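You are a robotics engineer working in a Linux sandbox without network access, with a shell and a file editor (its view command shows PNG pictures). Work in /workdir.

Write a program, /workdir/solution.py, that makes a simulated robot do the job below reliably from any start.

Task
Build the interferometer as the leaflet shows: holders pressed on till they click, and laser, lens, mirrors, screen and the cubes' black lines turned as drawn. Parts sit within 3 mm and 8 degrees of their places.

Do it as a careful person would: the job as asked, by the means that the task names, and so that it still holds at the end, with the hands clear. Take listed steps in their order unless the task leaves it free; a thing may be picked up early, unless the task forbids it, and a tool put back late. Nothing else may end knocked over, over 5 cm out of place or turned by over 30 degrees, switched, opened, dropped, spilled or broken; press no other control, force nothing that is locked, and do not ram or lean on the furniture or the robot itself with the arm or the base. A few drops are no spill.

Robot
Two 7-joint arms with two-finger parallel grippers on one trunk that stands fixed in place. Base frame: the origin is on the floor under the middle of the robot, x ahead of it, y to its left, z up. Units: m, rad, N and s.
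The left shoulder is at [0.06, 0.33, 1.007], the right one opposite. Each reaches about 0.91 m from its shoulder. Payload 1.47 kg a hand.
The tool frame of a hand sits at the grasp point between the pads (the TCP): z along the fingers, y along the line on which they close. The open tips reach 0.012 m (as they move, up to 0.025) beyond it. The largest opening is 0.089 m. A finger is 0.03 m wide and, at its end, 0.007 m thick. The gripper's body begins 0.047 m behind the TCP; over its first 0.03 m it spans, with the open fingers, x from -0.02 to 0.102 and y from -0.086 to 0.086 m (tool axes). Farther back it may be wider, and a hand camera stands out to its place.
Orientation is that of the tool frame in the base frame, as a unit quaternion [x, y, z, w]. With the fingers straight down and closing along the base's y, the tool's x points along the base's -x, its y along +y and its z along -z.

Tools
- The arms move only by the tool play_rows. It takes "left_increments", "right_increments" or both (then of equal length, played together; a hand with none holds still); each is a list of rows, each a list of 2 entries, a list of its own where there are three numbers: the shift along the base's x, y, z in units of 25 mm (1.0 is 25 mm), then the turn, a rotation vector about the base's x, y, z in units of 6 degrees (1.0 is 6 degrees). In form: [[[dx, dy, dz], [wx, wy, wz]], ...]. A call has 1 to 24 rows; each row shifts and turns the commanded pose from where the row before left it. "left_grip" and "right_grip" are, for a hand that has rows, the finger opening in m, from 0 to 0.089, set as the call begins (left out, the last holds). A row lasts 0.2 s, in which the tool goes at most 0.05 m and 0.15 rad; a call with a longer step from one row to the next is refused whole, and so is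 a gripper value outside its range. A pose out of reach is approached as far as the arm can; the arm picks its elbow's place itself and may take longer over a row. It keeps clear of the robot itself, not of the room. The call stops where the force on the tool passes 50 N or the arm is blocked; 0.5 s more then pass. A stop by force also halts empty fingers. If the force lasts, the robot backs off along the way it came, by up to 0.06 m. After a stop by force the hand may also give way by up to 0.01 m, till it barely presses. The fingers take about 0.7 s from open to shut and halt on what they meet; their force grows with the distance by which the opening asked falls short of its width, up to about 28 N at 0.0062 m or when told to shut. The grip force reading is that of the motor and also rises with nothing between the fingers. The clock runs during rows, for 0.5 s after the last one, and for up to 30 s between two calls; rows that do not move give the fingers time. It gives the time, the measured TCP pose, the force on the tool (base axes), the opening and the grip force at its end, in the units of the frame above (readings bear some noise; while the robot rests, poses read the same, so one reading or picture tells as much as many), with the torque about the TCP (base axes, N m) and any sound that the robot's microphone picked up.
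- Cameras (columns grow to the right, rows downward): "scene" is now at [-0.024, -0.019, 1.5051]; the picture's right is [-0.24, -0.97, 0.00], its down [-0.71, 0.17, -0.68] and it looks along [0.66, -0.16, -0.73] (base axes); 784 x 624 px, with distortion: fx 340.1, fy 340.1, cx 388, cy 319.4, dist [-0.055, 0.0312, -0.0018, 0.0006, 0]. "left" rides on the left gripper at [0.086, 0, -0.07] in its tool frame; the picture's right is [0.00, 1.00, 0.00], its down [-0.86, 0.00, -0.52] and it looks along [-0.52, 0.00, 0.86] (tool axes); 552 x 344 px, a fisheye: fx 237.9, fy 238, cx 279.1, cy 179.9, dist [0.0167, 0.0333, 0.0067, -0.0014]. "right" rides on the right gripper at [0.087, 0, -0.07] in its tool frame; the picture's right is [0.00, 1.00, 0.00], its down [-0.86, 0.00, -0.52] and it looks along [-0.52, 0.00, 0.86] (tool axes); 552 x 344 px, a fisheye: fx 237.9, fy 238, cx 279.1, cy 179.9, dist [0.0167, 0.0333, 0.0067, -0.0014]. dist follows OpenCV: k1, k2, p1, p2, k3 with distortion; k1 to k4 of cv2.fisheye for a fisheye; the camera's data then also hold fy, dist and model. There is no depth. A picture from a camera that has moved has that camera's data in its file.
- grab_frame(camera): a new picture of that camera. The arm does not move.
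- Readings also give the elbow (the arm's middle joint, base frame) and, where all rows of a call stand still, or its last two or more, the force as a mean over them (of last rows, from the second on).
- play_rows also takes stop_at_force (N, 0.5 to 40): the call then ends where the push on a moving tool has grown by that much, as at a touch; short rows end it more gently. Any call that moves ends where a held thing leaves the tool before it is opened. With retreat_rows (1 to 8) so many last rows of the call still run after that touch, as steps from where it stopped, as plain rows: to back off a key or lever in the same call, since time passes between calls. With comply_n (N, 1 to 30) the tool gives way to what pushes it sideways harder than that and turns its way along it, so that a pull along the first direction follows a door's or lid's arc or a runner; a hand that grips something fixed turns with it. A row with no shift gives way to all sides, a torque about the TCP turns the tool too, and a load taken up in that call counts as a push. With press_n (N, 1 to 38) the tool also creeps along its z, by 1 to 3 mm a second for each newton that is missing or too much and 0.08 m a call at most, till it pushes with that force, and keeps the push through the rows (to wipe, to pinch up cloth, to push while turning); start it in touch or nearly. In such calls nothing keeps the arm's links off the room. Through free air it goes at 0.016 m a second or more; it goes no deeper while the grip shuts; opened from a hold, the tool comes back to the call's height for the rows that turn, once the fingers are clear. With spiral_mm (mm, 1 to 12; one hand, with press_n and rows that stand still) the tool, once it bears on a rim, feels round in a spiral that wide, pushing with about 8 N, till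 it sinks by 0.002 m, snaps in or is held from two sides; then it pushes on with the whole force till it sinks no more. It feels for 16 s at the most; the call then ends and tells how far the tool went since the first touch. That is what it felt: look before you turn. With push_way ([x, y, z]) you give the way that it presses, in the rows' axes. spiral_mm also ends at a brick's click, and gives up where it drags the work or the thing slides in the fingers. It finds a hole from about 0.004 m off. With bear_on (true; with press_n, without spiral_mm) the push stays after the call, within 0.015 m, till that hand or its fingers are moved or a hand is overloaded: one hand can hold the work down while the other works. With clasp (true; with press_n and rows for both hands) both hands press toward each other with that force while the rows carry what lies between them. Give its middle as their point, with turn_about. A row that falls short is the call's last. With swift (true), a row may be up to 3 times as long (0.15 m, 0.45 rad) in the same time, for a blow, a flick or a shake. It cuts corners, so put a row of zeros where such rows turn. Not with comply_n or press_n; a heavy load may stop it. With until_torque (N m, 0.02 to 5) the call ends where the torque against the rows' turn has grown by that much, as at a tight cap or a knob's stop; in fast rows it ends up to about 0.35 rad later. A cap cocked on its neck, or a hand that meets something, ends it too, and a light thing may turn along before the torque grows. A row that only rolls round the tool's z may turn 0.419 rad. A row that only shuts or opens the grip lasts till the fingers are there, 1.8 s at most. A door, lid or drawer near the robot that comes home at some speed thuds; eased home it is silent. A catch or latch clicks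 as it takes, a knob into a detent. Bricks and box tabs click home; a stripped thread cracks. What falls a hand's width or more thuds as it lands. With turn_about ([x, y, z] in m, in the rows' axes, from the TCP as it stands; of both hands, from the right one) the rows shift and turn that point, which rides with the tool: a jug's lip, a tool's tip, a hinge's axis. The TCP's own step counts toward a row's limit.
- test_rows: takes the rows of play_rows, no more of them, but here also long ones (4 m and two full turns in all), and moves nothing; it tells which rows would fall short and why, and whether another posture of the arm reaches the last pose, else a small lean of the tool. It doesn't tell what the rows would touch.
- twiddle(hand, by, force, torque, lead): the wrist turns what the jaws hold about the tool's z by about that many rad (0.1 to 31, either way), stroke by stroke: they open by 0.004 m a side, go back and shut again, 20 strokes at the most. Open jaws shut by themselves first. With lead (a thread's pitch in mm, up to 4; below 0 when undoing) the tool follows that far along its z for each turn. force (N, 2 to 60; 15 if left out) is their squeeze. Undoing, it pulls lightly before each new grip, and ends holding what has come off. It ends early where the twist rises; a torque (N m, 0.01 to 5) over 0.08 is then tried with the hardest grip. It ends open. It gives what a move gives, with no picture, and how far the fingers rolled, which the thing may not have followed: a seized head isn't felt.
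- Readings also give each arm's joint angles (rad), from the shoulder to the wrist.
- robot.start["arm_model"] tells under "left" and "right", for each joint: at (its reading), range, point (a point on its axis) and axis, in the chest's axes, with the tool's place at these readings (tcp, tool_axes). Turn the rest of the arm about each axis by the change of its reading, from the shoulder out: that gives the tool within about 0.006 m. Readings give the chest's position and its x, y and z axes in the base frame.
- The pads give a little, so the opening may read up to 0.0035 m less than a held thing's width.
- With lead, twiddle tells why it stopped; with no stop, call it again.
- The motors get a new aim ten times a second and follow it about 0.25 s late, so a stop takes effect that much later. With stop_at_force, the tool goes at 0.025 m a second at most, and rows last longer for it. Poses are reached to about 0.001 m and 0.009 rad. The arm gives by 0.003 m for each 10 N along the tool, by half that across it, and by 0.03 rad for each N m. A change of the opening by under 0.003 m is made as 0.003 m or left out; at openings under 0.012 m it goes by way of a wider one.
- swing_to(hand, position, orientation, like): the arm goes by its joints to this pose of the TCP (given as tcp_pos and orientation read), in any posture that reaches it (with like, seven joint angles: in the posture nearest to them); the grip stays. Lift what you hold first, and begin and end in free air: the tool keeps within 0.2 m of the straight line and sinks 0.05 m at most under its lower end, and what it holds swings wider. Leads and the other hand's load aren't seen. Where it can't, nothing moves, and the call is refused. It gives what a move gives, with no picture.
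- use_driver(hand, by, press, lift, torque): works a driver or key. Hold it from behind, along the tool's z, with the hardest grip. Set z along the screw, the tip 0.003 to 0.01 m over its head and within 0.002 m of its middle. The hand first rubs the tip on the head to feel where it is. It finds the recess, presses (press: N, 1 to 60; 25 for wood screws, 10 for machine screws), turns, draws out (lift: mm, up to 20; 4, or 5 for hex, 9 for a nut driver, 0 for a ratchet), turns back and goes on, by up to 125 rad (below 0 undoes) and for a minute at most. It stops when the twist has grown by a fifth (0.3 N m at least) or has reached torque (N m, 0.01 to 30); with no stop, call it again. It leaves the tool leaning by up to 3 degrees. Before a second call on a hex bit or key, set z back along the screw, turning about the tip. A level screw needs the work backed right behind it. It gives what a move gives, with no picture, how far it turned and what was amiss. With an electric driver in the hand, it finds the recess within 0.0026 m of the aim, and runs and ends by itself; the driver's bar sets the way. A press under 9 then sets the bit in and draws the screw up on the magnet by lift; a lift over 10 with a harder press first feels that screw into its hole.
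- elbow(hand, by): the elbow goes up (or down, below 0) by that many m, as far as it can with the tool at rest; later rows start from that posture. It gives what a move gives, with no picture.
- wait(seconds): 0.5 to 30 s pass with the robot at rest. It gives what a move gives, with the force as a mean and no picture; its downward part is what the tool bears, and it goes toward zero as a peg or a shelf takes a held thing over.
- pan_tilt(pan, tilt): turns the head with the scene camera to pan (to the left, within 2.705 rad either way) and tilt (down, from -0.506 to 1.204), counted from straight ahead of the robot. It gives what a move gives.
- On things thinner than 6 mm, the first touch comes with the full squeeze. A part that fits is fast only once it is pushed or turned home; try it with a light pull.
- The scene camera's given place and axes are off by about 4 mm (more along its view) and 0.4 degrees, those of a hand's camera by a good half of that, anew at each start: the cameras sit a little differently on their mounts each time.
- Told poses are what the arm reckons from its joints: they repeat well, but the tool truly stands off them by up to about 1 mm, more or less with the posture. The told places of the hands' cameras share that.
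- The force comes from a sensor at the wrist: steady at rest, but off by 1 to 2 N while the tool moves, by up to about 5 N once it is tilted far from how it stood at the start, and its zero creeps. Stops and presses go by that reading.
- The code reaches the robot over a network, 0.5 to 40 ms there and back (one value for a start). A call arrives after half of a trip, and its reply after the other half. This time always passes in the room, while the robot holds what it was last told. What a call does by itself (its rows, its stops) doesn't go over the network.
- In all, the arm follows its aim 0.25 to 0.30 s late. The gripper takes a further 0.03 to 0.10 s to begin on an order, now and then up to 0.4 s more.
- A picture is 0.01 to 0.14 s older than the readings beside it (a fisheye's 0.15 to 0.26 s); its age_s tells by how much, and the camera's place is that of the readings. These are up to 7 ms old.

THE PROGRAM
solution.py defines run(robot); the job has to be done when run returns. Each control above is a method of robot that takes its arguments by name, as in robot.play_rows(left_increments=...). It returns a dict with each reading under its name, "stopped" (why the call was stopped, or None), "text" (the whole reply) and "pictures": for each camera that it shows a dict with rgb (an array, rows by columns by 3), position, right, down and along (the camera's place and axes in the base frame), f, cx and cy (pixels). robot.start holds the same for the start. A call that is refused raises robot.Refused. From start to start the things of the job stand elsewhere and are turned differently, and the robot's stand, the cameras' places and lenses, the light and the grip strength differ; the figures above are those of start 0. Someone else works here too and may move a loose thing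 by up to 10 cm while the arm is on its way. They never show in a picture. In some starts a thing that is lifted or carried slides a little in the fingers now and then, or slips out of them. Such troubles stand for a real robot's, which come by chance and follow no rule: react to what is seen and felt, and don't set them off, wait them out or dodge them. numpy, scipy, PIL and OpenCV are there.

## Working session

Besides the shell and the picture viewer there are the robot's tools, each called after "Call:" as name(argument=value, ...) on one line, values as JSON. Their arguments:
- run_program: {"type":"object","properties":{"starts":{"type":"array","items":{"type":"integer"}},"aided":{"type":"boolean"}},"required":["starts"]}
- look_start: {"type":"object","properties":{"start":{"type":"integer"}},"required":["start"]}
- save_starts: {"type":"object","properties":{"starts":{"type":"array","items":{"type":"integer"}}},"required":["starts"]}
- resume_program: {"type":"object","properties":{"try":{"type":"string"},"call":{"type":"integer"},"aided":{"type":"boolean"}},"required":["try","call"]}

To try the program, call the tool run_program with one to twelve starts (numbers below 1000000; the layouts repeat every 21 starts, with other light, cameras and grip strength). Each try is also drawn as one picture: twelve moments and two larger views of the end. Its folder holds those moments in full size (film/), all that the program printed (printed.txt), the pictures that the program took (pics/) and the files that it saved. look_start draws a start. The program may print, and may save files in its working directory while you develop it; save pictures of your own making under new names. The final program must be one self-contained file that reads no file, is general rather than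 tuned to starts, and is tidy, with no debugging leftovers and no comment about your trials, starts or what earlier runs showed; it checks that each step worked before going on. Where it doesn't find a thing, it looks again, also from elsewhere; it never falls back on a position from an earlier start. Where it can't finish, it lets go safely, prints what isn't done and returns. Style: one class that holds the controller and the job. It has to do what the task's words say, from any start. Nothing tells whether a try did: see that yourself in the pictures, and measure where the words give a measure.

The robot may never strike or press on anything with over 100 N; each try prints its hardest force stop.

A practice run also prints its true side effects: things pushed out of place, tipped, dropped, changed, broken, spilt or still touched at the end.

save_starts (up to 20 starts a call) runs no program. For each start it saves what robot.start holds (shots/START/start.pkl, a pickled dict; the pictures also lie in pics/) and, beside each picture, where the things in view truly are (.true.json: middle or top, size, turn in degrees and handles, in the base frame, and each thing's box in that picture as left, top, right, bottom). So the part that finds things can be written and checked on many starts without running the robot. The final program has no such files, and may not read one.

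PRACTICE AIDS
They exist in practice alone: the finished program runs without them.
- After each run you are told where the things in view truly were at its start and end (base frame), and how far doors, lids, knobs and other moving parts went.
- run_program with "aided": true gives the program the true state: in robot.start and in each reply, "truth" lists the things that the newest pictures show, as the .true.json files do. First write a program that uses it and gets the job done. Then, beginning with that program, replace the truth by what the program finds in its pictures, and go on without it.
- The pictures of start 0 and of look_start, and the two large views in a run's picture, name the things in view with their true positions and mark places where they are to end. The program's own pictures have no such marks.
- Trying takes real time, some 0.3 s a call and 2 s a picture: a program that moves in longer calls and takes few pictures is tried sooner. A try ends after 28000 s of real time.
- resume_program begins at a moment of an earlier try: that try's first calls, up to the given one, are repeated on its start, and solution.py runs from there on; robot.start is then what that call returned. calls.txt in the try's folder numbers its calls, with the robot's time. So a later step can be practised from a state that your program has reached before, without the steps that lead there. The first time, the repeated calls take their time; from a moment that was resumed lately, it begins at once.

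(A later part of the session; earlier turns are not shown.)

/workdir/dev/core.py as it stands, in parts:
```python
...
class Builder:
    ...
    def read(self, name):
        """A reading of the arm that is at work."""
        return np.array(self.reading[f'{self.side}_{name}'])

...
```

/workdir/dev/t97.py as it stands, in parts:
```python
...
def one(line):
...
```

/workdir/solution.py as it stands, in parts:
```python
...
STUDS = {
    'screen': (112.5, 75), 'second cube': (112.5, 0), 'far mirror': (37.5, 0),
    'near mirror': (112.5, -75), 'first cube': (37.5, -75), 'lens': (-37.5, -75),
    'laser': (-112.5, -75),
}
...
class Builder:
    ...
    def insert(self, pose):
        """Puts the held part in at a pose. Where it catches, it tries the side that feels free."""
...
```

Call:
run_program(starts=[140,141,142,143,144,145,146,147,148,149])

```text
start 140: the program ran to its end; ended at 890 s after 471 calls; force stops 1, the hardest at 50 N; side effects: none; picture: runs/052_start140/film.png
truly, at the start (base frame, m): breadboard middle [0.742, -0.25, 0.752], turned -98.0 degrees; laser cradle middle [0.737, 0.058, 0.773], turned -93.0 degrees; lens post middle [0.732, -0.032, 0.785], turned -93.0 degrees; cube table middle [0.588, -0.024, 0.773], turned -93.0 degrees; kinematic mount middle [0.67, -0.028, 0.783], turned -93.0 degrees; kinematic mount middle [0.675, 0.061, 0.783], turned -93.0 degrees; cube table middle [0.804, -0.036, 0.773], turned -93.0 degrees; screen clip middle [0.593, 0.066, 0.775], turned -93.0 degrees; laser module middle [0.547, -0.288, 0.752], turned -125.0 degrees; beam splitter cube middle [0.557, -0.082, 0.752], turned -71.0 degrees; mirror slide middle [0.57, -0.591, 0.763], turned -93.0 degrees; beam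 splitter cube middle [0.584, -0.228, 0.752], turned -97.0 degrees; mirror slide middle [0.635, -0.594, 0.763], turned -93.0 degrees; viewing screen middle [0.7, -0.598, 0.77], turned -93.0 degrees; click-on post holder middle [0.543, -0.424, 0.761], turned -67.0 degrees; click-on post holder middle [0.606, -0.435, 0.761], turned -82.0 degrees
truly, at the end (base frame, m): breadboard middle [0.741, -0.25, 0.752], turned -98.0 degrees; laser cradle middle [0.68, -0.128, 0.797], turned -97.0 degrees; lens post middle [0.67, -0.202, 0.809], turned 172.0 degrees; cube table middle [0.66, -0.277, 0.797], turned 172.0 degrees; kinematic mount middle [0.644, -0.356, 0.807], turned 128.0 degrees; kinematic mount middle [0.742, -0.281, 0.807], turned -52.0 degrees; cube table middle [0.724, -0.361, 0.797], turned -7.0 degrees; screen clip middle [0.799, -0.371, 0.799], turned -98.0 degrees; laser module middle [0.679, -0.132, 0.832], turned -97.0 degrees; beam splitter cube middle [0.724, -0.361, 0.832], turned -97.0 degrees; mirror slide middle [0.651, -0.351, 0.838], turned 128.0 degrees; beam splitter cube middle [0.66, -0.277, 0.832], turned 82.0 degrees; mirror slide middle [0.735, -0.287, 0.838], turned -52.0 degrees; viewing screen middle [0.799, -0.371, 0.845], turned -98.0 degrees; click-on post holder middle [0.68, -0.128, 0.778], turned -46.0 degrees; click-on post holder middle [0.66, -0.277, 0.778], turned -57.0 degrees
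the lens post for the lens: stopped in row 6 (right hand): the held thing left the tool; the commanded pose is now the measured one
the cube table for the first cube: stopped in row 5 (right hand): the held thing left the tool; the commanded pose is now the measured one
the screen for the screen: it does not sit as drawn

start 141: the program ran to its end; ended at 700 s after 368 calls; force stops 1, the hardest at 50 N; side effects: none; picture: runs/052_start141/film.png
truly, at the start (base frame, m): breadboard middle [0.702, -0.244, 0.752], turned -103.0 degrees; laser cradle middle [0.719, 0.055, 0.773], turned -93.0 degrees; lens post middle [0.714, -0.035, 0.785], turned -93.0 degrees; cube table middle [0.57, -0.027, 0.773], turned -93.0 degrees; kinematic mount middle [0.652, -0.031, 0.783], turned -93.0 degrees; kinematic mount middle [0.657, 0.058, 0.783], turned -93.0 degrees; cube table middle [0.786, -0.038, 0.773], turned -93.0 degrees; screen clip middle [0.575, 0.063, 0.775], turned -93.0 degrees; laser module middle [0.506, -0.32, 0.752], turned -116.0 degrees; beam splitter cube middle [0.538, -0.156, 0.752], turned -96.0 degrees; mirror slide middle [0.557, -0.594, 0.763], turned -93.0 degrees; beam splitter cube middle [0.52, -0.255, 0.752], turned -73.0 degrees; mirror slide middle [0.622, -0.598, 0.763], turned -93.0 degrees; viewing screen middle [0.687, -0.601, 0.77], turned -93.0 degrees; click-on post holder middle [0.503, -0.45, 0.761], turned -62.0 degrees; click-on post holder middle [0.591, -0.461, 0.761], turned -97.0 degrees
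truly, at the end (base frame, m): breadboard middle [0.702, -0.244, 0.752], turned -103.0 degrees; laser cradle middle [0.653, -0.118, 0.797], turned -103.0 degrees; lens post middle [0.635, -0.191, 0.809], turned -12.0 degrees; cube table middle [0.619, -0.264, 0.797], turned -13.0 degrees; kinematic mount middle [0.595, -0.342, 0.807], turned 123.0 degrees; kinematic mount middle [0.7, -0.275, 0.807], turned -58.0 degrees; cube table middle [0.675, -0.354, 0.797], turned -12.0 degrees; screen clip middle [0.749, -0.37, 0.799], turned -103.0 degrees; laser module middle [0.651, -0.123, 0.832], turned -103.0 degrees; beam splitter cube middle [0.675, -0.354, 0.832], turned -102.0 degrees; mirror slide middle [0.602, -0.337, 0.838], turned 122.0 degrees; beam splitter cube middle [0.619, -0.264, 0.832], turned 77.0 degrees; mirror slide middle [0.693, -0.28, 0.838], turned -58.0 degrees; viewing screen middle [0.749, -0.37, 0.845], turned -103.0 degrees; click-on post holder middle [0.652, -0.118, 0.778], turned -6.0 degrees; click-on post holder middle [0.619, -0.264, 0.778], turned -83.0 degrees
the holder for the second cube: it is not where it was

start 142: the program ran to its end; ended at 657 s after 357 calls; force stops 1, the hardest at 50 N; side effects: none; picture: runs/052_start142/film.png
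truly, at the start (base frame, m): breadboard middle [0.691, -0.275, 0.752], turned -100.0 degrees; laser cradle middle [0.721, 0.015, 0.773], turned -94.0 degrees; lens post middle [0.714, -0.075, 0.785], turned -94.0 degrees; cube table middle [0.571, -0.064, 0.773], turned -94.0 degrees; kinematic mount middle [0.653, -0.07, 0.783], turned -94.0 degrees; kinematic mount middle [0.659, 0.02, 0.783], turned -94.0 degrees; cube table middle [0.786, -0.08, 0.773], turned -94.0 degrees; screen clip middle [0.578, 0.026, 0.775], turned -94.0 degrees; laser module middle [0.508, -0.332, 0.752], turned -96.0 degrees; beam splitter cube middle [0.523, -0.133, 0.752], turned -107.0 degrees; mirror slide middle [0.543, -0.63, 0.763], turned -94.0 degrees; beam splitter cube middle [0.529, -0.216, 0.752], turned -79.0 degrees; mirror slide middle [0.608, -0.635, 0.763], turned -94.0 degrees; viewing screen middle [0.673, -0.64, 0.77], turned -94.0 degrees; click-on post holder middle [0.522, -0.467, 0.761], turned -69.0 degrees; click-on post holder middle [0.632, -0.475, 0.761], turned -92.0 degrees
truly, at the end (base frame, m): breadboard middle [0.691, -0.275, 0.752], turned -100.0 degrees; laser cradle middle [0.634, -0.151, 0.797], turned -99.0 degrees; lens post middle [0.622, -0.225, 0.809], turned -10.0 degrees; cube table middle [0.609, -0.299, 0.797], turned -10.0 degrees; kinematic mount middle [0.589, -0.378, 0.807], turned 125.0 degrees; kinematic mount middle [0.69, -0.307, 0.807], turned -54.0 degrees; cube table middle [0.67, -0.386, 0.797], turned -10.0 degrees; screen clip middle [0.744, -0.398, 0.799], turned -101.0 degrees; laser module middle [0.634, -0.156, 0.832], turned -99.0 degrees; beam splitter cube middle [0.67, -0.386, 0.832], turned -99.0 degrees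; mirror slide middle [0.596, -0.373, 0.838], turned 125.0 degrees; beam splitter cube middle [0.609, -0.299, 0.832], turned 80.0 degrees; mirror slide middle [0.683, -0.312, 0.838], turned -54.0 degrees; viewing screen middle [0.744, -0.398, 0.845], turned -100.0 degrees; click-on post holder middle [0.635, -0.151, 0.778], turned -20.0 degrees; click-on post holder middle [0.609, -0.299, 0.778], turned -66.0 degrees

start 143: the program ran to its end; ended at 608 s after 329 calls; force stops 0; side effects: none; picture: runs/052_start143/film.png
truly, at the start (base frame, m): breadboard middle [0.705, -0.262, 0.752], turned -100.0 degrees; laser cradle middle [0.72, 0.037, 0.773], turned -95.0 degrees; lens post middle [0.712, -0.052, 0.785], turned -95.0 degrees; cube table middle [0.568, -0.039, 0.773], turned -95.0 degrees; kinematic mount middle [0.65, -0.047, 0.783], turned -95.0 degrees; kinematic mount middle [0.658, 0.043, 0.783], turned -95.0 degrees; cube table middle [0.783, -0.059, 0.773], turned -95.0 degrees; screen clip middle [0.576, 0.05, 0.775], turned -95.0 degrees; laser module middle [0.524, -0.306, 0.752], turned -101.0 degrees; beam splitter cube middle [0.558, -0.133, 0.752], turned -96.0 degrees; mirror slide middle [0.532, -0.605, 0.763], turned -95.0 degrees; beam splitter cube middle [0.503, -0.202, 0.752], turned -108.0 degrees; mirror slide middle [0.597, -0.611, 0.763], turned -95.0 degrees; viewing screen middle [0.661, -0.617, 0.77], turned -95.0 degrees; click-on post holder middle [0.517, -0.408, 0.761], turned -118.0 degrees; click-on post holder middle [0.568, -0.454, 0.761], turned -98.0 degrees
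truly, at the end (base frame, m): breadboard middle [0.705, -0.262, 0.752], turned -100.0 degrees; laser cradle middle [0.648, -0.139, 0.797], turned -100.0 degrees; lens post middle [0.636, -0.213, 0.809], turned -9.0 degrees; cube table middle [0.623, -0.286, 0.797], turned -9.0 degrees; kinematic mount middle [0.604, -0.365, 0.807], turned 125.0 degrees; kinematic mount middle [0.704, -0.294, 0.807], turned -51.0 degrees; cube table middle [0.684, -0.373, 0.797], turned -10.0 degrees; screen clip middle [0.759, -0.386, 0.799], turned -100.0 degrees; laser module middle [0.647, -0.143, 0.832], turned -100.0 degrees; beam splitter cube middle [0.685, -0.373, 0.832], turned -100.0 degrees; mirror slide middle [0.611, -0.361, 0.838], turned 125.0 degrees; beam splitter cube middle [0.623, -0.287, 0.832], turned -99.0 degrees; mirror slide middle [0.697, -0.299, 0.838], turned -51.0 degrees; viewing screen middle [0.759, -0.386, 0.845], turned -100.0 degrees; click-on post holder middle [0.648, -0.139, 0.778], turned -87.0 degrees; click-on post holder middle [0.623, -0.286, 0.778], turned -80.0 degrees

start 144: the program ran to its end; ended at 947 s after 472 calls; force stops 0; side effects: none; picture: runs/052_start144/film.png
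truly, at the start (base frame, m): breadboard middle [0.719, -0.187, 0.752], turned -97.0 degrees; laser cradle middle [0.71, 0.107, 0.773], turned -89.0 degrees; lens post middle [0.713, 0.017, 0.785], turned -89.0 degrees; cube table middle [0.569, 0.013, 0.773], turned -89.0 degrees; kinematic mount middle [0.651, 0.015, 0.783], turned -89.0 degrees; kinematic mount middle [0.648, 0.105, 0.783], turned -89.0 degrees; cube table middle [0.785, 0.018, 0.773], turned -89.0 degrees; screen clip middle [0.566, 0.103, 0.775], turned -89.0 degrees; laser module middle [0.535, -0.274, 0.752], turned -55.0 degrees; beam splitter cube middle [0.528, -0.06, 0.752], turned -103.0 degrees; mirror slide middle [0.598, -0.553, 0.763], turned -89.0 degrees; beam splitter cube middle [0.525, -0.188, 0.752], turned -64.0 degrees; mirror slide middle [0.663, -0.552, 0.763], turned -89.0 degrees; viewing screen middle [0.728, -0.55, 0.77], turned -89.0 degrees; click-on post holder middle [0.541, -0.403, 0.761], turned -92.0 degrees; click-on post holder middle [0.638, -0.397, 0.761], turned -87.0 degrees
truly, at the end (base frame, m): breadboard middle [0.762, -0.207, 0.752], turned -97.0 degrees; laser cradle middle [0.699, -0.086, 0.797], turned -98.0 degrees; lens post middle [0.69, -0.161, 0.809], turned -8.0 degrees; cube table middle [0.681, -0.235, 0.798], turned -7.0 degrees; kinematic mount middle [0.665, -0.315, 0.807], turned 128.0 degrees; kinematic mount middle [0.762, -0.239, 0.807], turned -52.0 degrees; cube table middle [0.746, -0.319, 0.797], turned -7.0 degrees; screen clip middle [0.821, -0.328, 0.799], turned -97.0 degrees; laser module middle [0.698, -0.091, 0.832], turned -98.0 degrees; beam splitter cube middle [0.747, -0.319, 0.833], turned -97.0 degrees;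 mirror slide middle [0.672, -0.309, 0.838], turned 128.0 degrees; beam splitter cube middle [0.681, -0.235, 0.833], turned -97.0 degrees; mirror slide middle [0.756, -0.244, 0.838], turned -52.0 degrees; viewing screen middle [0.821, -0.328, 0.845], turned -97.0 degrees; click-on post holder middle [0.699, -0.086, 0.778], turned -71.0 degrees; click-on post holder middle [0.681, -0.235, 0.779], turned -66.0 degrees
the first look: the board was not felt where it was seen
the laser cradle for the laser: stopped in row 6 (right hand): the held thing left the tool; the commanded pose is now the measured one
the screen for the screen: it does not sit as drawn

start 145: the program ran to its end; ended at 705 s after 367 calls; force stops 1, the hardest at 50 N; side effects: none; picture: runs/052_start145/film.png
truly, at the start (base frame, m): breadboard middle [0.638, -0.353, 0.752], turned -108.0 degrees; laser cradle middle [0.721, -0.056, 0.773], turned -102.0 degrees; lens post middle [0.702, -0.144, 0.785], turned -102.0 degrees; cube table middle [0.561, -0.114, 0.773], turned -102.0 degrees; kinematic mount middle [0.641, -0.131, 0.783], turned -102.0 degrees; kinematic mount middle [0.66, -0.043, 0.783], turned -102.0 degrees; cube table middle [0.772, -0.159, 0.773], turned -102.0 degrees; screen clip middle [0.58, -0.026, 0.775], turned -102.0 degrees; laser module middle [0.479, -0.36, 0.752], turned -102.0 degrees; beam splitter cube middle [0.494, -0.242, 0.752], turned -120.0 degrees; mirror slide middle [0.457, -0.671, 0.763], turned -102.0 degrees; beam splitter cube middle [0.475, -0.282, 0.752], turned -99.0 degrees; mirror slide middle [0.52, -0.685, 0.763], turned -102.0 degrees; viewing screen middle [0.584, -0.699, 0.77], turned -102.0 degrees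; click-on post holder middle [0.452, -0.517, 0.761], turned -99.0 degrees; click-on post holder middle [0.528, -0.545, 0.761], turned -110.0 degrees
truly, at the end (base frame, m): breadboard middle [0.638, -0.353, 0.752], turned -108.0 degrees; laser cradle middle [0.6, -0.222, 0.797], turned -108.0 degrees; lens post middle [0.576, -0.293, 0.809], turned -18.0 degrees; cube table middle [0.553, -0.365, 0.797], turned -18.0 degrees; kinematic mount middle [0.523, -0.44, 0.807], turned 117.0 degrees; kinematic mount middle [0.633, -0.384, 0.807], turned -63.0 degrees; cube table middle [0.602, -0.459, 0.797], turned -108.0 degrees; screen clip middle [0.673, -0.482, 0.799], turned -108.0 degrees; laser module middle [0.598, -0.226, 0.832], turned -108.0 degrees; beam splitter cube middle [0.602, -0.459, 0.832], turned -108.0 degrees; mirror slide middle [0.531, -0.436, 0.838], turned 117.0 degrees; beam splitter cube middle [0.553, -0.365, 0.832], turned -108.0 degrees; mirror slide middle [0.626, -0.388, 0.838], turned -63.0 degrees; viewing screen middle [0.674, -0.482, 0.845], turned -108.0 degrees; click-on post holder middle [0.6, -0.222, 0.778], turned -60.0 degrees; click-on post holder middle [0.553, -0.365, 0.778], turned -102.0 degrees
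the holder for the near mirror: it is not where it was

start 146: the program ran to its end; ended at 669 s after 348 calls; force stops 0; side effects: none; picture: runs/052_start146/film.png
truly, at the start (base frame, m): breadboard middle [0.736, -0.255, 0.752], turned -104.0 degrees; laser cradle middle [0.76, 0.041, 0.773], turned -94.0 degrees; lens post middle [0.755, -0.048, 0.785], turned -94.0 degrees; cube table middle [0.611, -0.04, 0.773], turned -94.0 degrees; kinematic mount middle [0.693, -0.045, 0.783], turned -94.0 degrees; kinematic mount middle [0.699, 0.045, 0.783], turned -94.0 degrees; cube table middle [0.827, -0.053, 0.773], turned -94.0 degrees; screen clip middle [0.617, 0.05, 0.775], turned -94.0 degrees; laser module middle [0.549, -0.343, 0.752], turned -127.0 degrees; beam splitter cube middle [0.558, -0.16, 0.752], turned -88.0 degrees; mirror slide middle [0.592, -0.606, 0.763], turned -94.0 degrees; beam splitter cube middle [0.548, -0.279, 0.752], turned -105.0 degrees; mirror slide middle [0.656, -0.61, 0.763], turned -94.0 degrees; viewing screen middle [0.721, -0.614, 0.77], turned -94.0 degrees; click-on post holder middle [0.538, -0.45, 0.761], turned -66.0 degrees; click-on post holder middle [0.627, -0.471, 0.761], turned -117.0 degrees
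truly, at the end (base frame, m): breadboard middle [0.736, -0.255, 0.752], turned -104.0 degrees; laser cradle middle [0.688, -0.128, 0.797], turned -104.0 degrees; lens post middle [0.67, -0.201, 0.809], turned -14.0 degrees; cube table middle [0.652, -0.273, 0.797], turned -13.0 degrees; kinematic mount middle [0.627, -0.351, 0.807], turned 122.0 degrees; kinematic mount middle [0.732, -0.287, 0.807], turned -59.0 degrees; cube table middle [0.707, -0.364, 0.797], turned -13.0 degrees; screen clip middle [0.78, -0.382, 0.799], turned -104.0 degrees; laser module middle [0.687, -0.133, 0.832], turned -104.0 degrees; beam splitter cube middle [0.707, -0.364, 0.832], turned -103.0 degrees; mirror slide middle [0.635, -0.346, 0.838], turned 122.0 degrees; beam splitter cube middle [0.653, -0.273, 0.832], turned -103.0 degrees; mirror slide middle [0.725, -0.291, 0.838], turned -58.0 degrees; viewing screen middle [0.78, -0.381, 0.845], turned -104.0 degrees; click-on post holder middle [0.688, -0.128, 0.778], turned -15.0 degrees; click-on post holder middle [0.652, -0.274, 0.778], turned -100.0 degrees
the holder for the second cube: it is not where it was

start 147: the program ran to its end; ended at 716 s after 384 calls; force stops 1, the hardest at 50 N; side effects: none; picture: runs/052_start147/film.png
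truly, at the start (base frame, m): breadboard middle [0.693, -0.217, 0.752], turned -93.0 degrees; laser cradle middle [0.728, 0.07, 0.773], turned -92.0 degrees; lens post middle [0.725, -0.02, 0.785], turned -92.0 degrees; cube table middle [0.581, -0.016, 0.773], turned -92.0 degrees; kinematic mount middle [0.663, -0.019, 0.783], turned -92.0 degrees; kinematic mount middle [0.666, 0.071, 0.783], turned -92.0 degrees; cube table middle [0.797, -0.023, 0.773], turned -92.0 degrees; screen clip middle [0.584, 0.074, 0.775], turned -92.0 degrees; laser module middle [0.534, -0.364, 0.752], turned -71.0 degrees; beam splitter cube middle [0.548, -0.116, 0.752], turned -84.0 degrees; mirror slide middle [0.579, -0.583, 0.763], turned -92.0 degrees; beam splitter cube middle [0.542, -0.288, 0.752], turned -84.0 degrees; mirror slide middle [0.644, -0.585, 0.763], turned -92.0 degrees; viewing screen middle [0.709, -0.587, 0.77], turned -92.0 degrees; click-on post holder middle [0.547, -0.431, 0.761], turned -79.0 degrees; click-on post holder middle [0.605, -0.407, 0.761], turned -75.0 degrees
truly, at the end (base frame, m): breadboard middle [0.692, -0.217, 0.752], turned -93.0 degrees; laser cradle middle [0.622, -0.101, 0.797], turned -93.0 degrees; lens post middle [0.618, -0.175, 0.809], turned -3.0 degrees; cube table middle [0.614, -0.25, 0.797], turned -3.0 degrees; kinematic mount middle [0.603, -0.331, 0.807], turned 132.0 degrees; kinematic mount middle [0.695, -0.249, 0.807], turned -48.0 degrees; cube table middle [0.684, -0.33, 0.797], turned -3.0 degrees; screen clip middle [0.759, -0.334, 0.799], turned -93.0 degrees; laser module middle [0.622, -0.106, 0.832], turned -93.0 degrees; beam splitter cube middle [0.684, -0.329, 0.832], turned -93.0 degrees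; mirror slide middle [0.609, -0.325, 0.838], turned 132.0 degrees; beam splitter cube middle [0.614, -0.25, 0.832], turned -93.0 degrees; mirror slide middle [0.689, -0.255, 0.838], turned -48.0 degrees; viewing screen middle [0.76, -0.333, 0.845], turned -93.0 degrees; click-on post holder middle [0.622, -0.101, 0.778], turned -21.0 degrees; click-on post holder middle [0.614, -0.25, 0.778], turned -47.0 degrees
the beam splitter cube for the second cube: it is not where it was

start 148: the program ran to its end; ended at 678 s after 367 calls; force stops 2, the hardest at 50 N; side effects: none; picture: runs/052_start148/film.png
truly, at the start (base frame, m): breadboard middle [0.734, -0.159, 0.752], turned -93.0 degrees; laser cradle middle [0.707, 0.138, 0.773], turned -84.0 degrees; lens post middle [0.717, 0.048, 0.785], turned -84.0 degrees; cube table middle [0.573, 0.033, 0.773], turned -84.0 degrees; kinematic mount middle [0.655, 0.042, 0.783], turned -84.0 degrees; kinematic mount middle [0.646, 0.131, 0.783], turned -84.0 degrees; cube table middle [0.788, 0.055, 0.773], turned -84.0 degrees; screen clip middle [0.564, 0.123, 0.775], turned -84.0 degrees; laser module middle [0.569, -0.284, 0.752], turned -95.0 degrees; beam splitter cube middle [0.551, -0.099, 0.752], turned -56.0 degrees; mirror slide middle [0.646, -0.529, 0.763], turned -84.0 degrees; beam splitter cube middle [0.569, -0.211, 0.752], turned -94.0 degrees; mirror slide middle [0.711, -0.522, 0.763], turned -84.0 degrees; viewing screen middle [0.776, -0.516, 0.77], turned -84.0 degrees; click-on post holder middle [0.628, -0.373, 0.761], turned -111.0 degrees; click-on post holder middle [0.688, -0.363, 0.761], turned -84.0 degrees
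truly, at the end (base frame, m): breadboard middle [0.734, -0.159, 0.752], turned -93.0 degrees; laser cradle middle [0.663, -0.043, 0.797], turned -92.0 degrees; lens post middle [0.659, -0.117, 0.809], turned -3.0 degrees; cube table middle [0.656, -0.192, 0.797], turned -3.0 degrees; kinematic mount middle [0.647, -0.274, 0.808], turned 134.0 degrees; kinematic mount middle [0.737, -0.19, 0.807], turned -49.0 degrees; cube table middle [0.727, -0.271, 0.797], turned -2.0 degrees; screen clip middle [0.802, -0.275, 0.799], turned -93.0 degrees; laser module middle [0.663, -0.048, 0.832], turned -92.0 degrees; beam splitter cube middle [0.728, -0.271, 0.832], turned -92.0 degrees; mirror slide middle [0.653, -0.268, 0.838], turned 134.0 degrees; beam splitter cube middle [0.656, -0.192, 0.832], turned -93.0 degrees; mirror slide middle [0.731, -0.196, 0.838], turned -49.0 degrees; viewing screen middle [0.802, -0.275, 0.845], turned -93.0 degrees; click-on post holder middle [0.659, -0.118, 0.778], turned -82.0 degrees; click-on post holder middle [0.653, -0.268, 0.779], turned -82.0 degrees

start 149: the program ran to its end; ended at 641 s after 343 calls; force stops 0; side effects: none; picture: runs/052_start149/film.png
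truly, at the start (base frame, m): breadboard middle [0.705, -0.244, 0.752], turned -90.0 degrees; laser cradle middle [0.752, 0.04, 0.773], turned -94.0 degrees; lens post middle [0.746, -0.05, 0.785], turned -94.0 degrees; cube table middle [0.602, -0.04, 0.773], turned -94.0 degrees; kinematic mount middle [0.684, -0.046, 0.783], turned -94.0 degrees; kinematic mount middle [0.691, 0.044, 0.783], turned -94.0 degrees; cube table middle [0.818, -0.055, 0.773], turned -94.0 degrees; screen clip middle [0.609, 0.05, 0.775], turned -94.0 degrees; laser module middle [0.542, -0.328, 0.752], turned -86.0 degrees; beam splitter cube middle [0.551, -0.14, 0.752], turned -93.0 degrees; mirror slide middle [0.577, -0.606, 0.763], turned -94.0 degrees; beam splitter cube middle [0.544, -0.187, 0.752], turned -94.0 degrees; mirror slide middle [0.642, -0.611, 0.763], turned -94.0 degrees; viewing screen middle [0.707, -0.616, 0.77], turned -94.0 degrees; click-on post holder middle [0.574, -0.443, 0.761], turned -84.0 degrees; click-on post holder middle [0.633, -0.439, 0.761], turned -78.0 degrees
truly, at the end (base frame, m): breadboard middle [0.705, -0.244, 0.752], turned -90.0 degrees; laser cradle middle [0.628, -0.131, 0.797], turned -91.0 degrees; lens post middle [0.629, -0.206, 0.809], turned 0.0 degrees; cube table middle [0.628, -0.282, 0.797], turned -90.0 degrees; kinematic mount middle [0.622, -0.363, 0.807], turned 137.0 degrees; kinematic mount middle [0.709, -0.276, 0.807], turned -45.0 degrees; cube table middle [0.702, -0.357, 0.797], turned 180.0 degrees; screen clip middle [0.777, -0.357, 0.799], turned -91.0 degrees; laser module middle [0.629, -0.136, 0.832], turned -91.0 degrees; beam splitter cube middle [0.703, -0.357, 0.832], turned -90.0 degrees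; mirror slide middle [0.627, -0.356, 0.838], turned 137.0 degrees; beam splitter cube middle [0.628, -0.281, 0.832], turned 90.0 degrees; mirror slide middle [0.703, -0.282, 0.838], turned -46.0 degrees; viewing screen middle [0.778, -0.357, 0.845], turned -91.0 degrees; click-on post holder middle [0.629, -0.131, 0.778], turned -57.0 degrees; click-on post holder middle [0.628, -0.281, 0.778], turned -57.0 degrees
```

```bash
cd /workdir && cmp solution.py dev/final052.py && echo same && wc -l solution.py && ls runs | tail -12 && cat dev/t97.py
```

```text
same
2162 solution.py
050_start134
051_start134
052_start140
052_start141
052_start142
052_start143
052_start144
052_start145
052_start146
052_start147
052_start148
052_start149
import sys,glob,json,pickle,numpy as np
sys.path.insert(0,'/workdir')
from solution import *
from PIL import Image
from multiprocessing import Pool
def loadpic(f):
    p=json.load(open(f[:-4]+'.json')); p['rgb']=np.array(Image.open(f).convert('RGB')); return p
def cam(p):
    T=pose_of(p['position']); T[:3,:3]=Rotation.from_matrix(np.c_[p['right'],p['down'],p['along']]).as_matrix(); return T
def one(line):
    s,bx,by,bt=map(float,line.split('|')[0].split()); s=int(s)
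    files=sorted(glob.glob(f'/workdir/runs/040_start{s}/pics/*right.png'),key=lambda f:int(f.split('/')[-1].split('_')[0]))[1:]
    st=pickle.load(open(f'/workdir/shots/{s}/start.pkl','rb'))
    M=inverse(pose_of(st['right_tcp_pos'],Rotation.from_quat(st['right_orientation']).as_rotvec()))@cam(st['pictures']['right'])
    T=upright((bx*MM,by*MM,BENCH_HEIGHT+BOARD_THICKNESS),bt*DEG)
    def view(f,err):
        p=loadpic(f); v=make_view(p,cam(p)@inverse(M),0.089,err); v.board=fit_board(v,T,(9*MM,7*MM,5*MM)); return v
    V=[v for v in (view(f,np.eye(4)) for f in files[:4]+files[-3:]) if v.board is not None]
    err,board=fit_mount(V,T,T[2,3])
    V=[view(f,err) for f in files[-3:]]
    for v in V:
        if v.board is not None: v.pose=board@inverse(v.board)@v.pose
    b=Builder(Record(start=st)); b.board=board
    things=[Record(kind=x.kind,pose=b.drawn(x),step=x) for x in STEPS]; out=[]
    for stud in STUDS:
        t=[t for t in things if t.step.stud==stud][-1]
        sc,p=locate(t.kind,t.pose,V,[o for o in things if o is not t],0.004,10,(6,6,0.5,0.5,0.5,8))
        d=board[:3,:3].T@(put(p,t.kind.middle)-put(t.pose,t.kind.middle))/MM
        out.append(f'{stud[:6]} {d[0]:+.1f},{d[1]:+.1f} {wrap(yaw_of(p)-yaw_of(t.pose))/DEG:+.0f}d'); t.e=norm(d)
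    return f"{s} grid-middle {((inverse(T)@board)[:2,3]/MM).round(1)} yaw {yaw_of(board)/DEG:.1f} worst {max(getattr(t,'e',0) for t in things):.1f} | "+'; '.join(out)
if __name__=='__main__':
    print('\n'.join(Pool(4).map(one,list(open('/workdir/dev/e040.txt')))))
```

Call:
save_starts(starts=[140,141,142,143,144,145,146,147,148,149])

```text
shots/140: start.pkl, pics/000_scene.true.json, pics/000_right.true.json, pics/000_left.true.json
shots/141: start.pkl, pics/000_scene.true.json, pics/000_right.true.json, pics/000_left.true.json
shots/142: start.pkl, pics/000_scene.true.json, pics/000_right.true.json, pics/000_left.true.json
shots/143: start.pkl, pics/000_scene.true.json, pics/000_right.true.json, pics/000_left.true.json
shots/144: start.pkl, pics/000_scene.true.json, pics/000_right.true.json, pics/000_left.true.json
shots/145: start.pkl, pics/000_scene.true.json, pics/000_right.true.json, pics/000_left.true.json
shots/146: start.pkl, pics/000_scene.true.json, pics/000_right.true.json, pics/000_left.true.json
shots/147: start.pkl, pics/000_scene.true.json, pics/000_right.true.json, pics/000_left.true.json
shots/148: start.pkl, pics/000_scene.true.json, pics/000_right.true.json, pics/000_left.true.json
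shots/149: start.pkl, pics/000_scene.true.json, pics/000_right.true.json, pics/000_left.true.json
```

View /workdir/runs/052_start144/film.png

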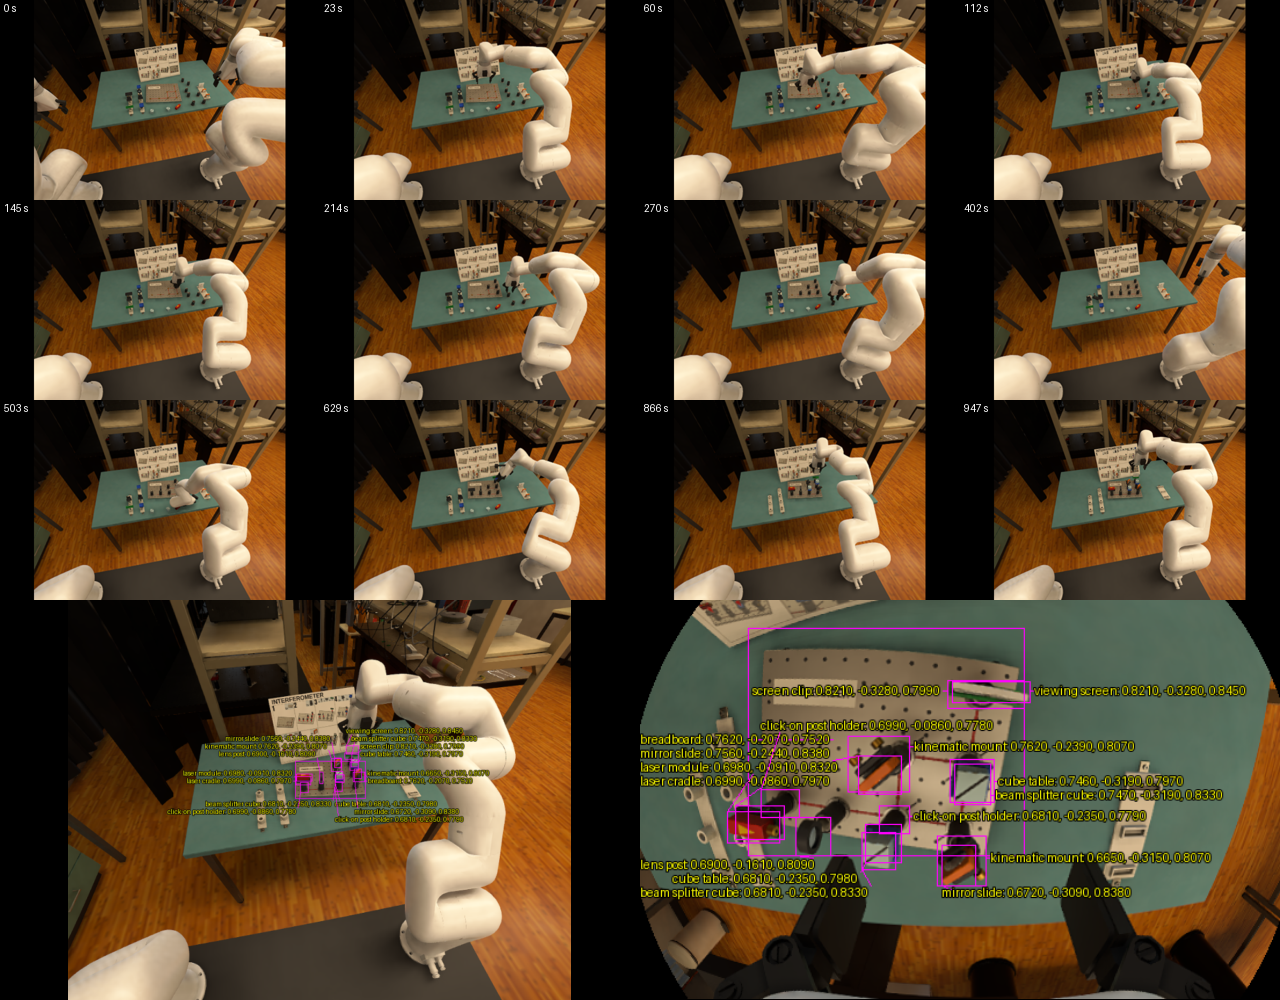

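```bash
cd /workdir && cat > dev/e052.txt <<'E'
140 741 -250 -98|
141 702 -244 -103|
142 691 -275 -100|
143 705 -262 -100|
144 762 -207 -97|
145 638 -353 -108|
146 736 -255 -104|
147 692 -217 -93|
148 734 -159 -93|
149 705 -244 -90|
E
sed 's/040/052/g' dev/t97.py > dev/t115.py
python3 - <<'E'
s=open('/workdir/dev/t115.py').read()
s=s.replace("if __name__","def safe(l):\n    try: return one(l)\n    except Exception as e: return l.strip()+' ERR '+repr(e)\nif __name__").replace("map(one","map(safe")
open('/workdir/dev/t115.py','w').write(s)
E
time timeout 500 python3 dev/t115.py; for s in 140 141 142 143 144 145 146 147 148 149; do echo "== $s"; cat runs/052_start$s/printed.txt; done
```

```text
140 grid-middle [-1.1 -1.2] yaw -97.5 worst 1.4 | screen -1.2,-0.7 -0d; second +0.8,-0.5 +0d; far mi +0.4,+0.1 +0d; near m +0.1,-0.0 +0d; first  +0.3,-0.0 -0d; lens +0.3,-0.3 +1d; laser -0.1,-0.3 +1d
141 grid-middle [-0.4 -1.9] yaw -102.9 worst 1.7 | screen +0.1,+0.6 +0d; second +0.9,-0.0 +1d; far mi -1.3,+1.2 -0d; near m +0.4,-0.1 +0d; first  +0.6,+0.2 +0d; lens +0.6,+0.1 +2d; laser +0.8,+0.1 +1d
142 grid-middle [ 0.1 -1.8] yaw -99.9 worst 0.7 | screen +0.3,-0.2 -0d; second +0.1,-0.5 +1d; far mi -0.2,-0.1 +0d; near m +0.6,-0.1 +0d; first  -0.1,-0.1 -0d; lens +0.5,-0.0 +0d; laser -0.2,-0.3 +1d
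143 grid-middle [-0.1 -1.7] yaw -99.5 worst 0.8 | screen +0.5,+0.6 -0d; second +0.2,-0.2 +0d; far mi +0.4,-0.6 +3d; near m +0.6,-0.2 +0d; first  +0.5,+0.2 +1d; lens +0.4,+0.1 +0d; laser -0.1,-0.5 +0d
144 grid-middle [-0.3 -1.7] yaw -96.7 worst 6.5 | screen -6.4,-0.9 -1d; second +0.3,+0.0 -0d; far mi +0.2,+0.4 -1d; near m +0.2,-0.3 +1d; first  -0.2,+0.4 -0d; lens +0.2,+0.2 +0d; laser -0.1,-0.2 -1d
145 grid-middle [-0.1 -1.7] yaw -108.0 worst 0.9 | screen +0.2,+0.2 -0d; second +0.0,-0.2 -0d; far mi -0.4,+0.8 -1d; near m +0.7,-0.0 -0d; first  +0.5,-0.3 -0d; lens -0.2,-0.1 +0d; laser -0.4,-0.1 -0d
146 grid-middle [ 0.3 -1.9] yaw -103.7 worst 0.6 | screen +0.0,-0.6 -0d; second +0.1,-0.3 +0d; far mi +0.2,-0.3 -0d; near m +0.4,-0.3 +0d; first  -0.1,+0.3 +0d; lens +0.3,-0.3 +0d; laser +0.2,-0.0 +0d
147 grid-middle [ 0.  -1.4] yaw -93.2 worst 0.9 | screen +0.2,+0.9 +0d; second +0.1,-0.1 +0d; far mi +0.4,-0.2 +0d; near m +0.7,-0.5 -0d; first  +0.4,+0.4 +1d; lens +0.1,-0.1 +1d; laser +0.1,-0.2 +1d
148 grid-middle [-0.4 -1.5] yaw -92.6 worst 1.2 | screen +0.7,-0.4 +0d; second -0.2,+0.0 +1d; far mi +0.0,-0.2 -1d; near m +1.0,+0.5 +1d; first  -0.1,+0.4 -0d; lens +0.0,-0.2 +0d; laser -0.0,-0.2 +0d
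149 grid-middle [ 1.2 -1.7] yaw -90.3 worst 0.6 | screen +0.1,-0.3 -0d; second -0.1,-0.1 +0d; far mi +0.1,-0.4 -1d; near m +0.2,-0.3 +3d; first  +0.2,+0.3 +0d; lens +0.1,+0.3 +1d; laser -0.2,-0.3 -0d
== 140
the lens post for the lens: stopped in row 6 (right hand): the held thing left the tool; the commanded pose is now the measured one
the cube table for the first cube: stopped in row 5 (right hand): the held thing left the tool; the commanded pose is now the measured one
the screen for the screen: it does not sit as drawn
== 141
the holder for the second cube: it is not where it was
== 142
== 143
== 144
the first look: the board was not felt where it was seen
the laser cradle for the laser: stopped in row 6 (right hand): the held thing left the tool; the commanded pose is now the measured one
the screen for the screen: it does not sit as drawn
== 145
the holder for the near mirror: it is not where it was
== 146
the holder for the second cube: it is not where it was
== 147
the beam splitter cube for the second cube: it is not where it was
== 148
== 149
real	0m11.876s
user	0m21.509s
sys	0m0.812s
```

```bash
cd /workdir && python3 - <<'E'
import numpy as np, glob, sys
sys.path.insert(0,'/workdir')
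from solution import STUDS
print(STUDS)
a=np.radians(-96.7); R=np.array([[np.cos(a),-np.sin(a)],[np.sin(a),np.cos(a)]])
true={'screen':(821,-328),'screen clip':(821,-328),'2nd table':(746,-319),'2nd cube':(747,-319),'1st cube':(681,-235),'lens':(690,-161),'laser holder':(699,-86)}
o=np.array((762,-207))+R@np.array((-0.3,-1.7))
for k,v in true.items(): print(k,(R.T@(np.array(v)-o)).round(1))
from PIL import Image
fs=sorted(glob.glob('runs/052_start144/pics/*right.png'),key=lambda f:int(f.split('/')[-1].split('_')[0]))[-4:]
im=Image.new('RGB',(1656,1032))
for i,f in enumerate(fs): im.paste(Image.open(f).convert('RGB').resize((828,516),Image.LANCZOS),(828*(i%2),516*(i//2)))
im.save('dev/last144.png'); print(fs)
E
```

```text
{'screen': (112.5, 75), 'second cube': (112.5, 0), 'far mirror': (37.5, 0), 'near mirror': (112.5, -75), 'first cube': (37.5, -75), 'lens': (-37.5, -75), 'laser': (-112.5, -75)}
screen [113.6  74.4]
screen clip [113.6  74.4]
2nd table [113.4  -1.1]
2nd cube [ 1.133e+02 -1.000e-01]
1st cube [ 37.6 -75.5]
lens [-37.  -75.2]
laser holder [-112.5  -75. ]
['runs/052_start144/pics/513_right.png', 'runs/052_start144/pics/516_right.png', 'runs/052_start144/pics/518_right.png', 'runs/052_start144/pics/520_right.png']
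```

View /workdir/dev/last144.png

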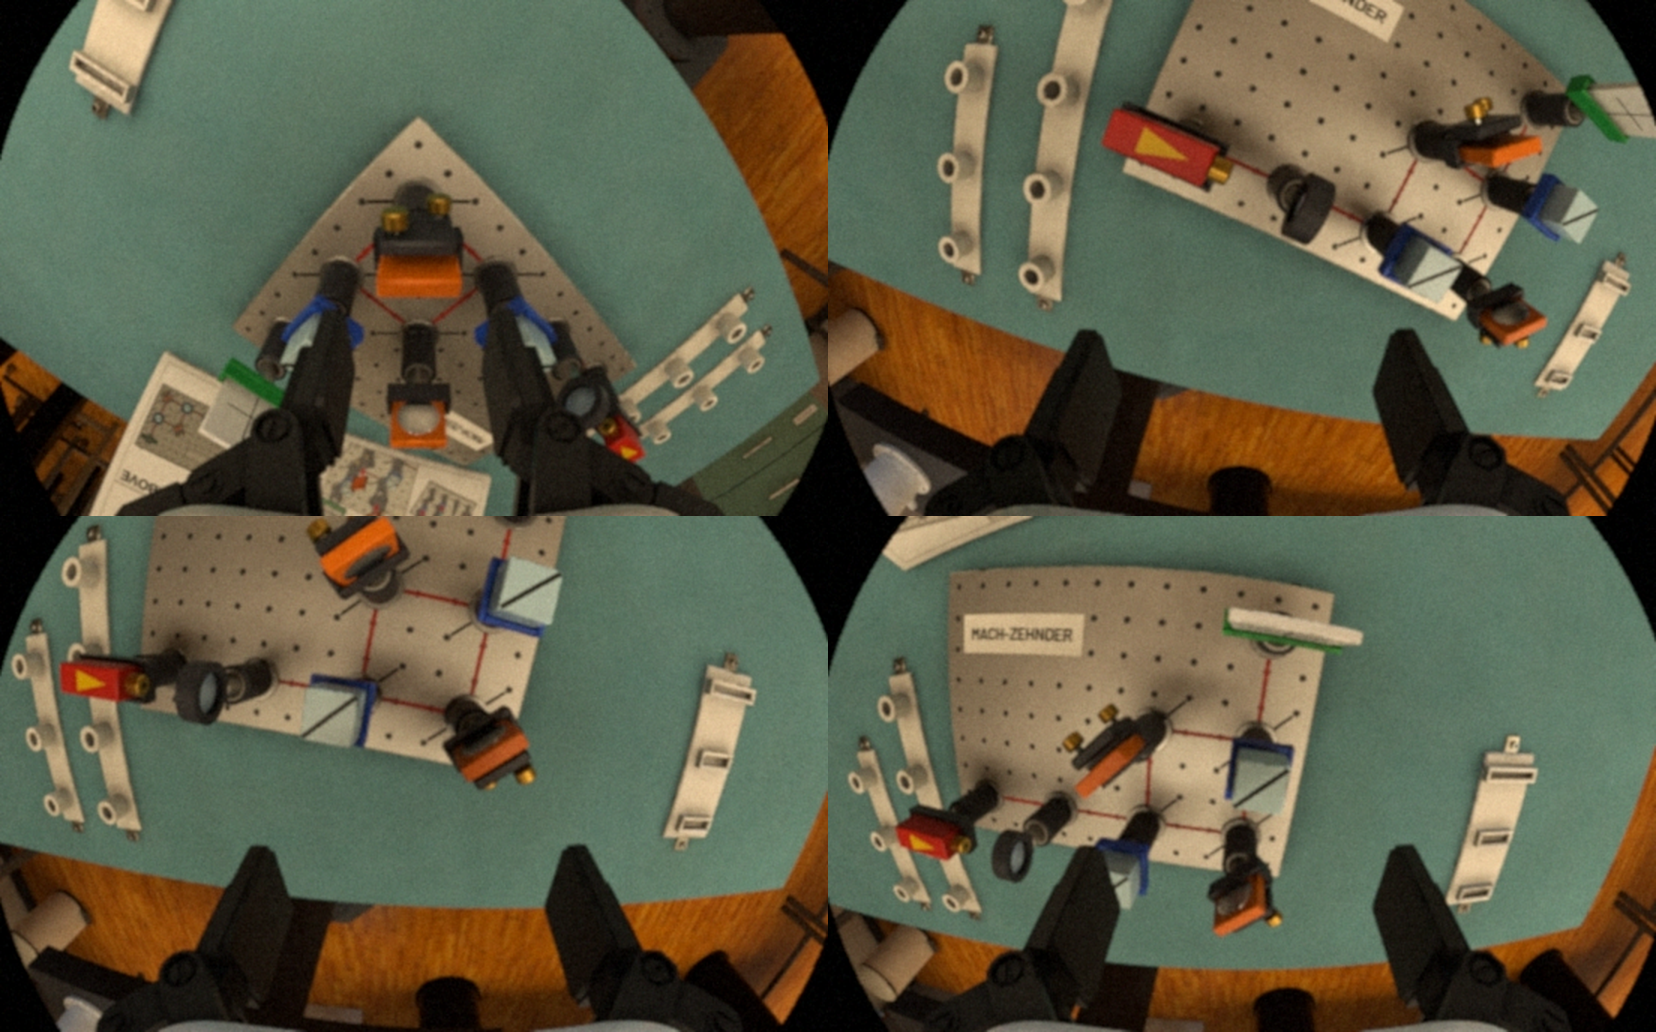

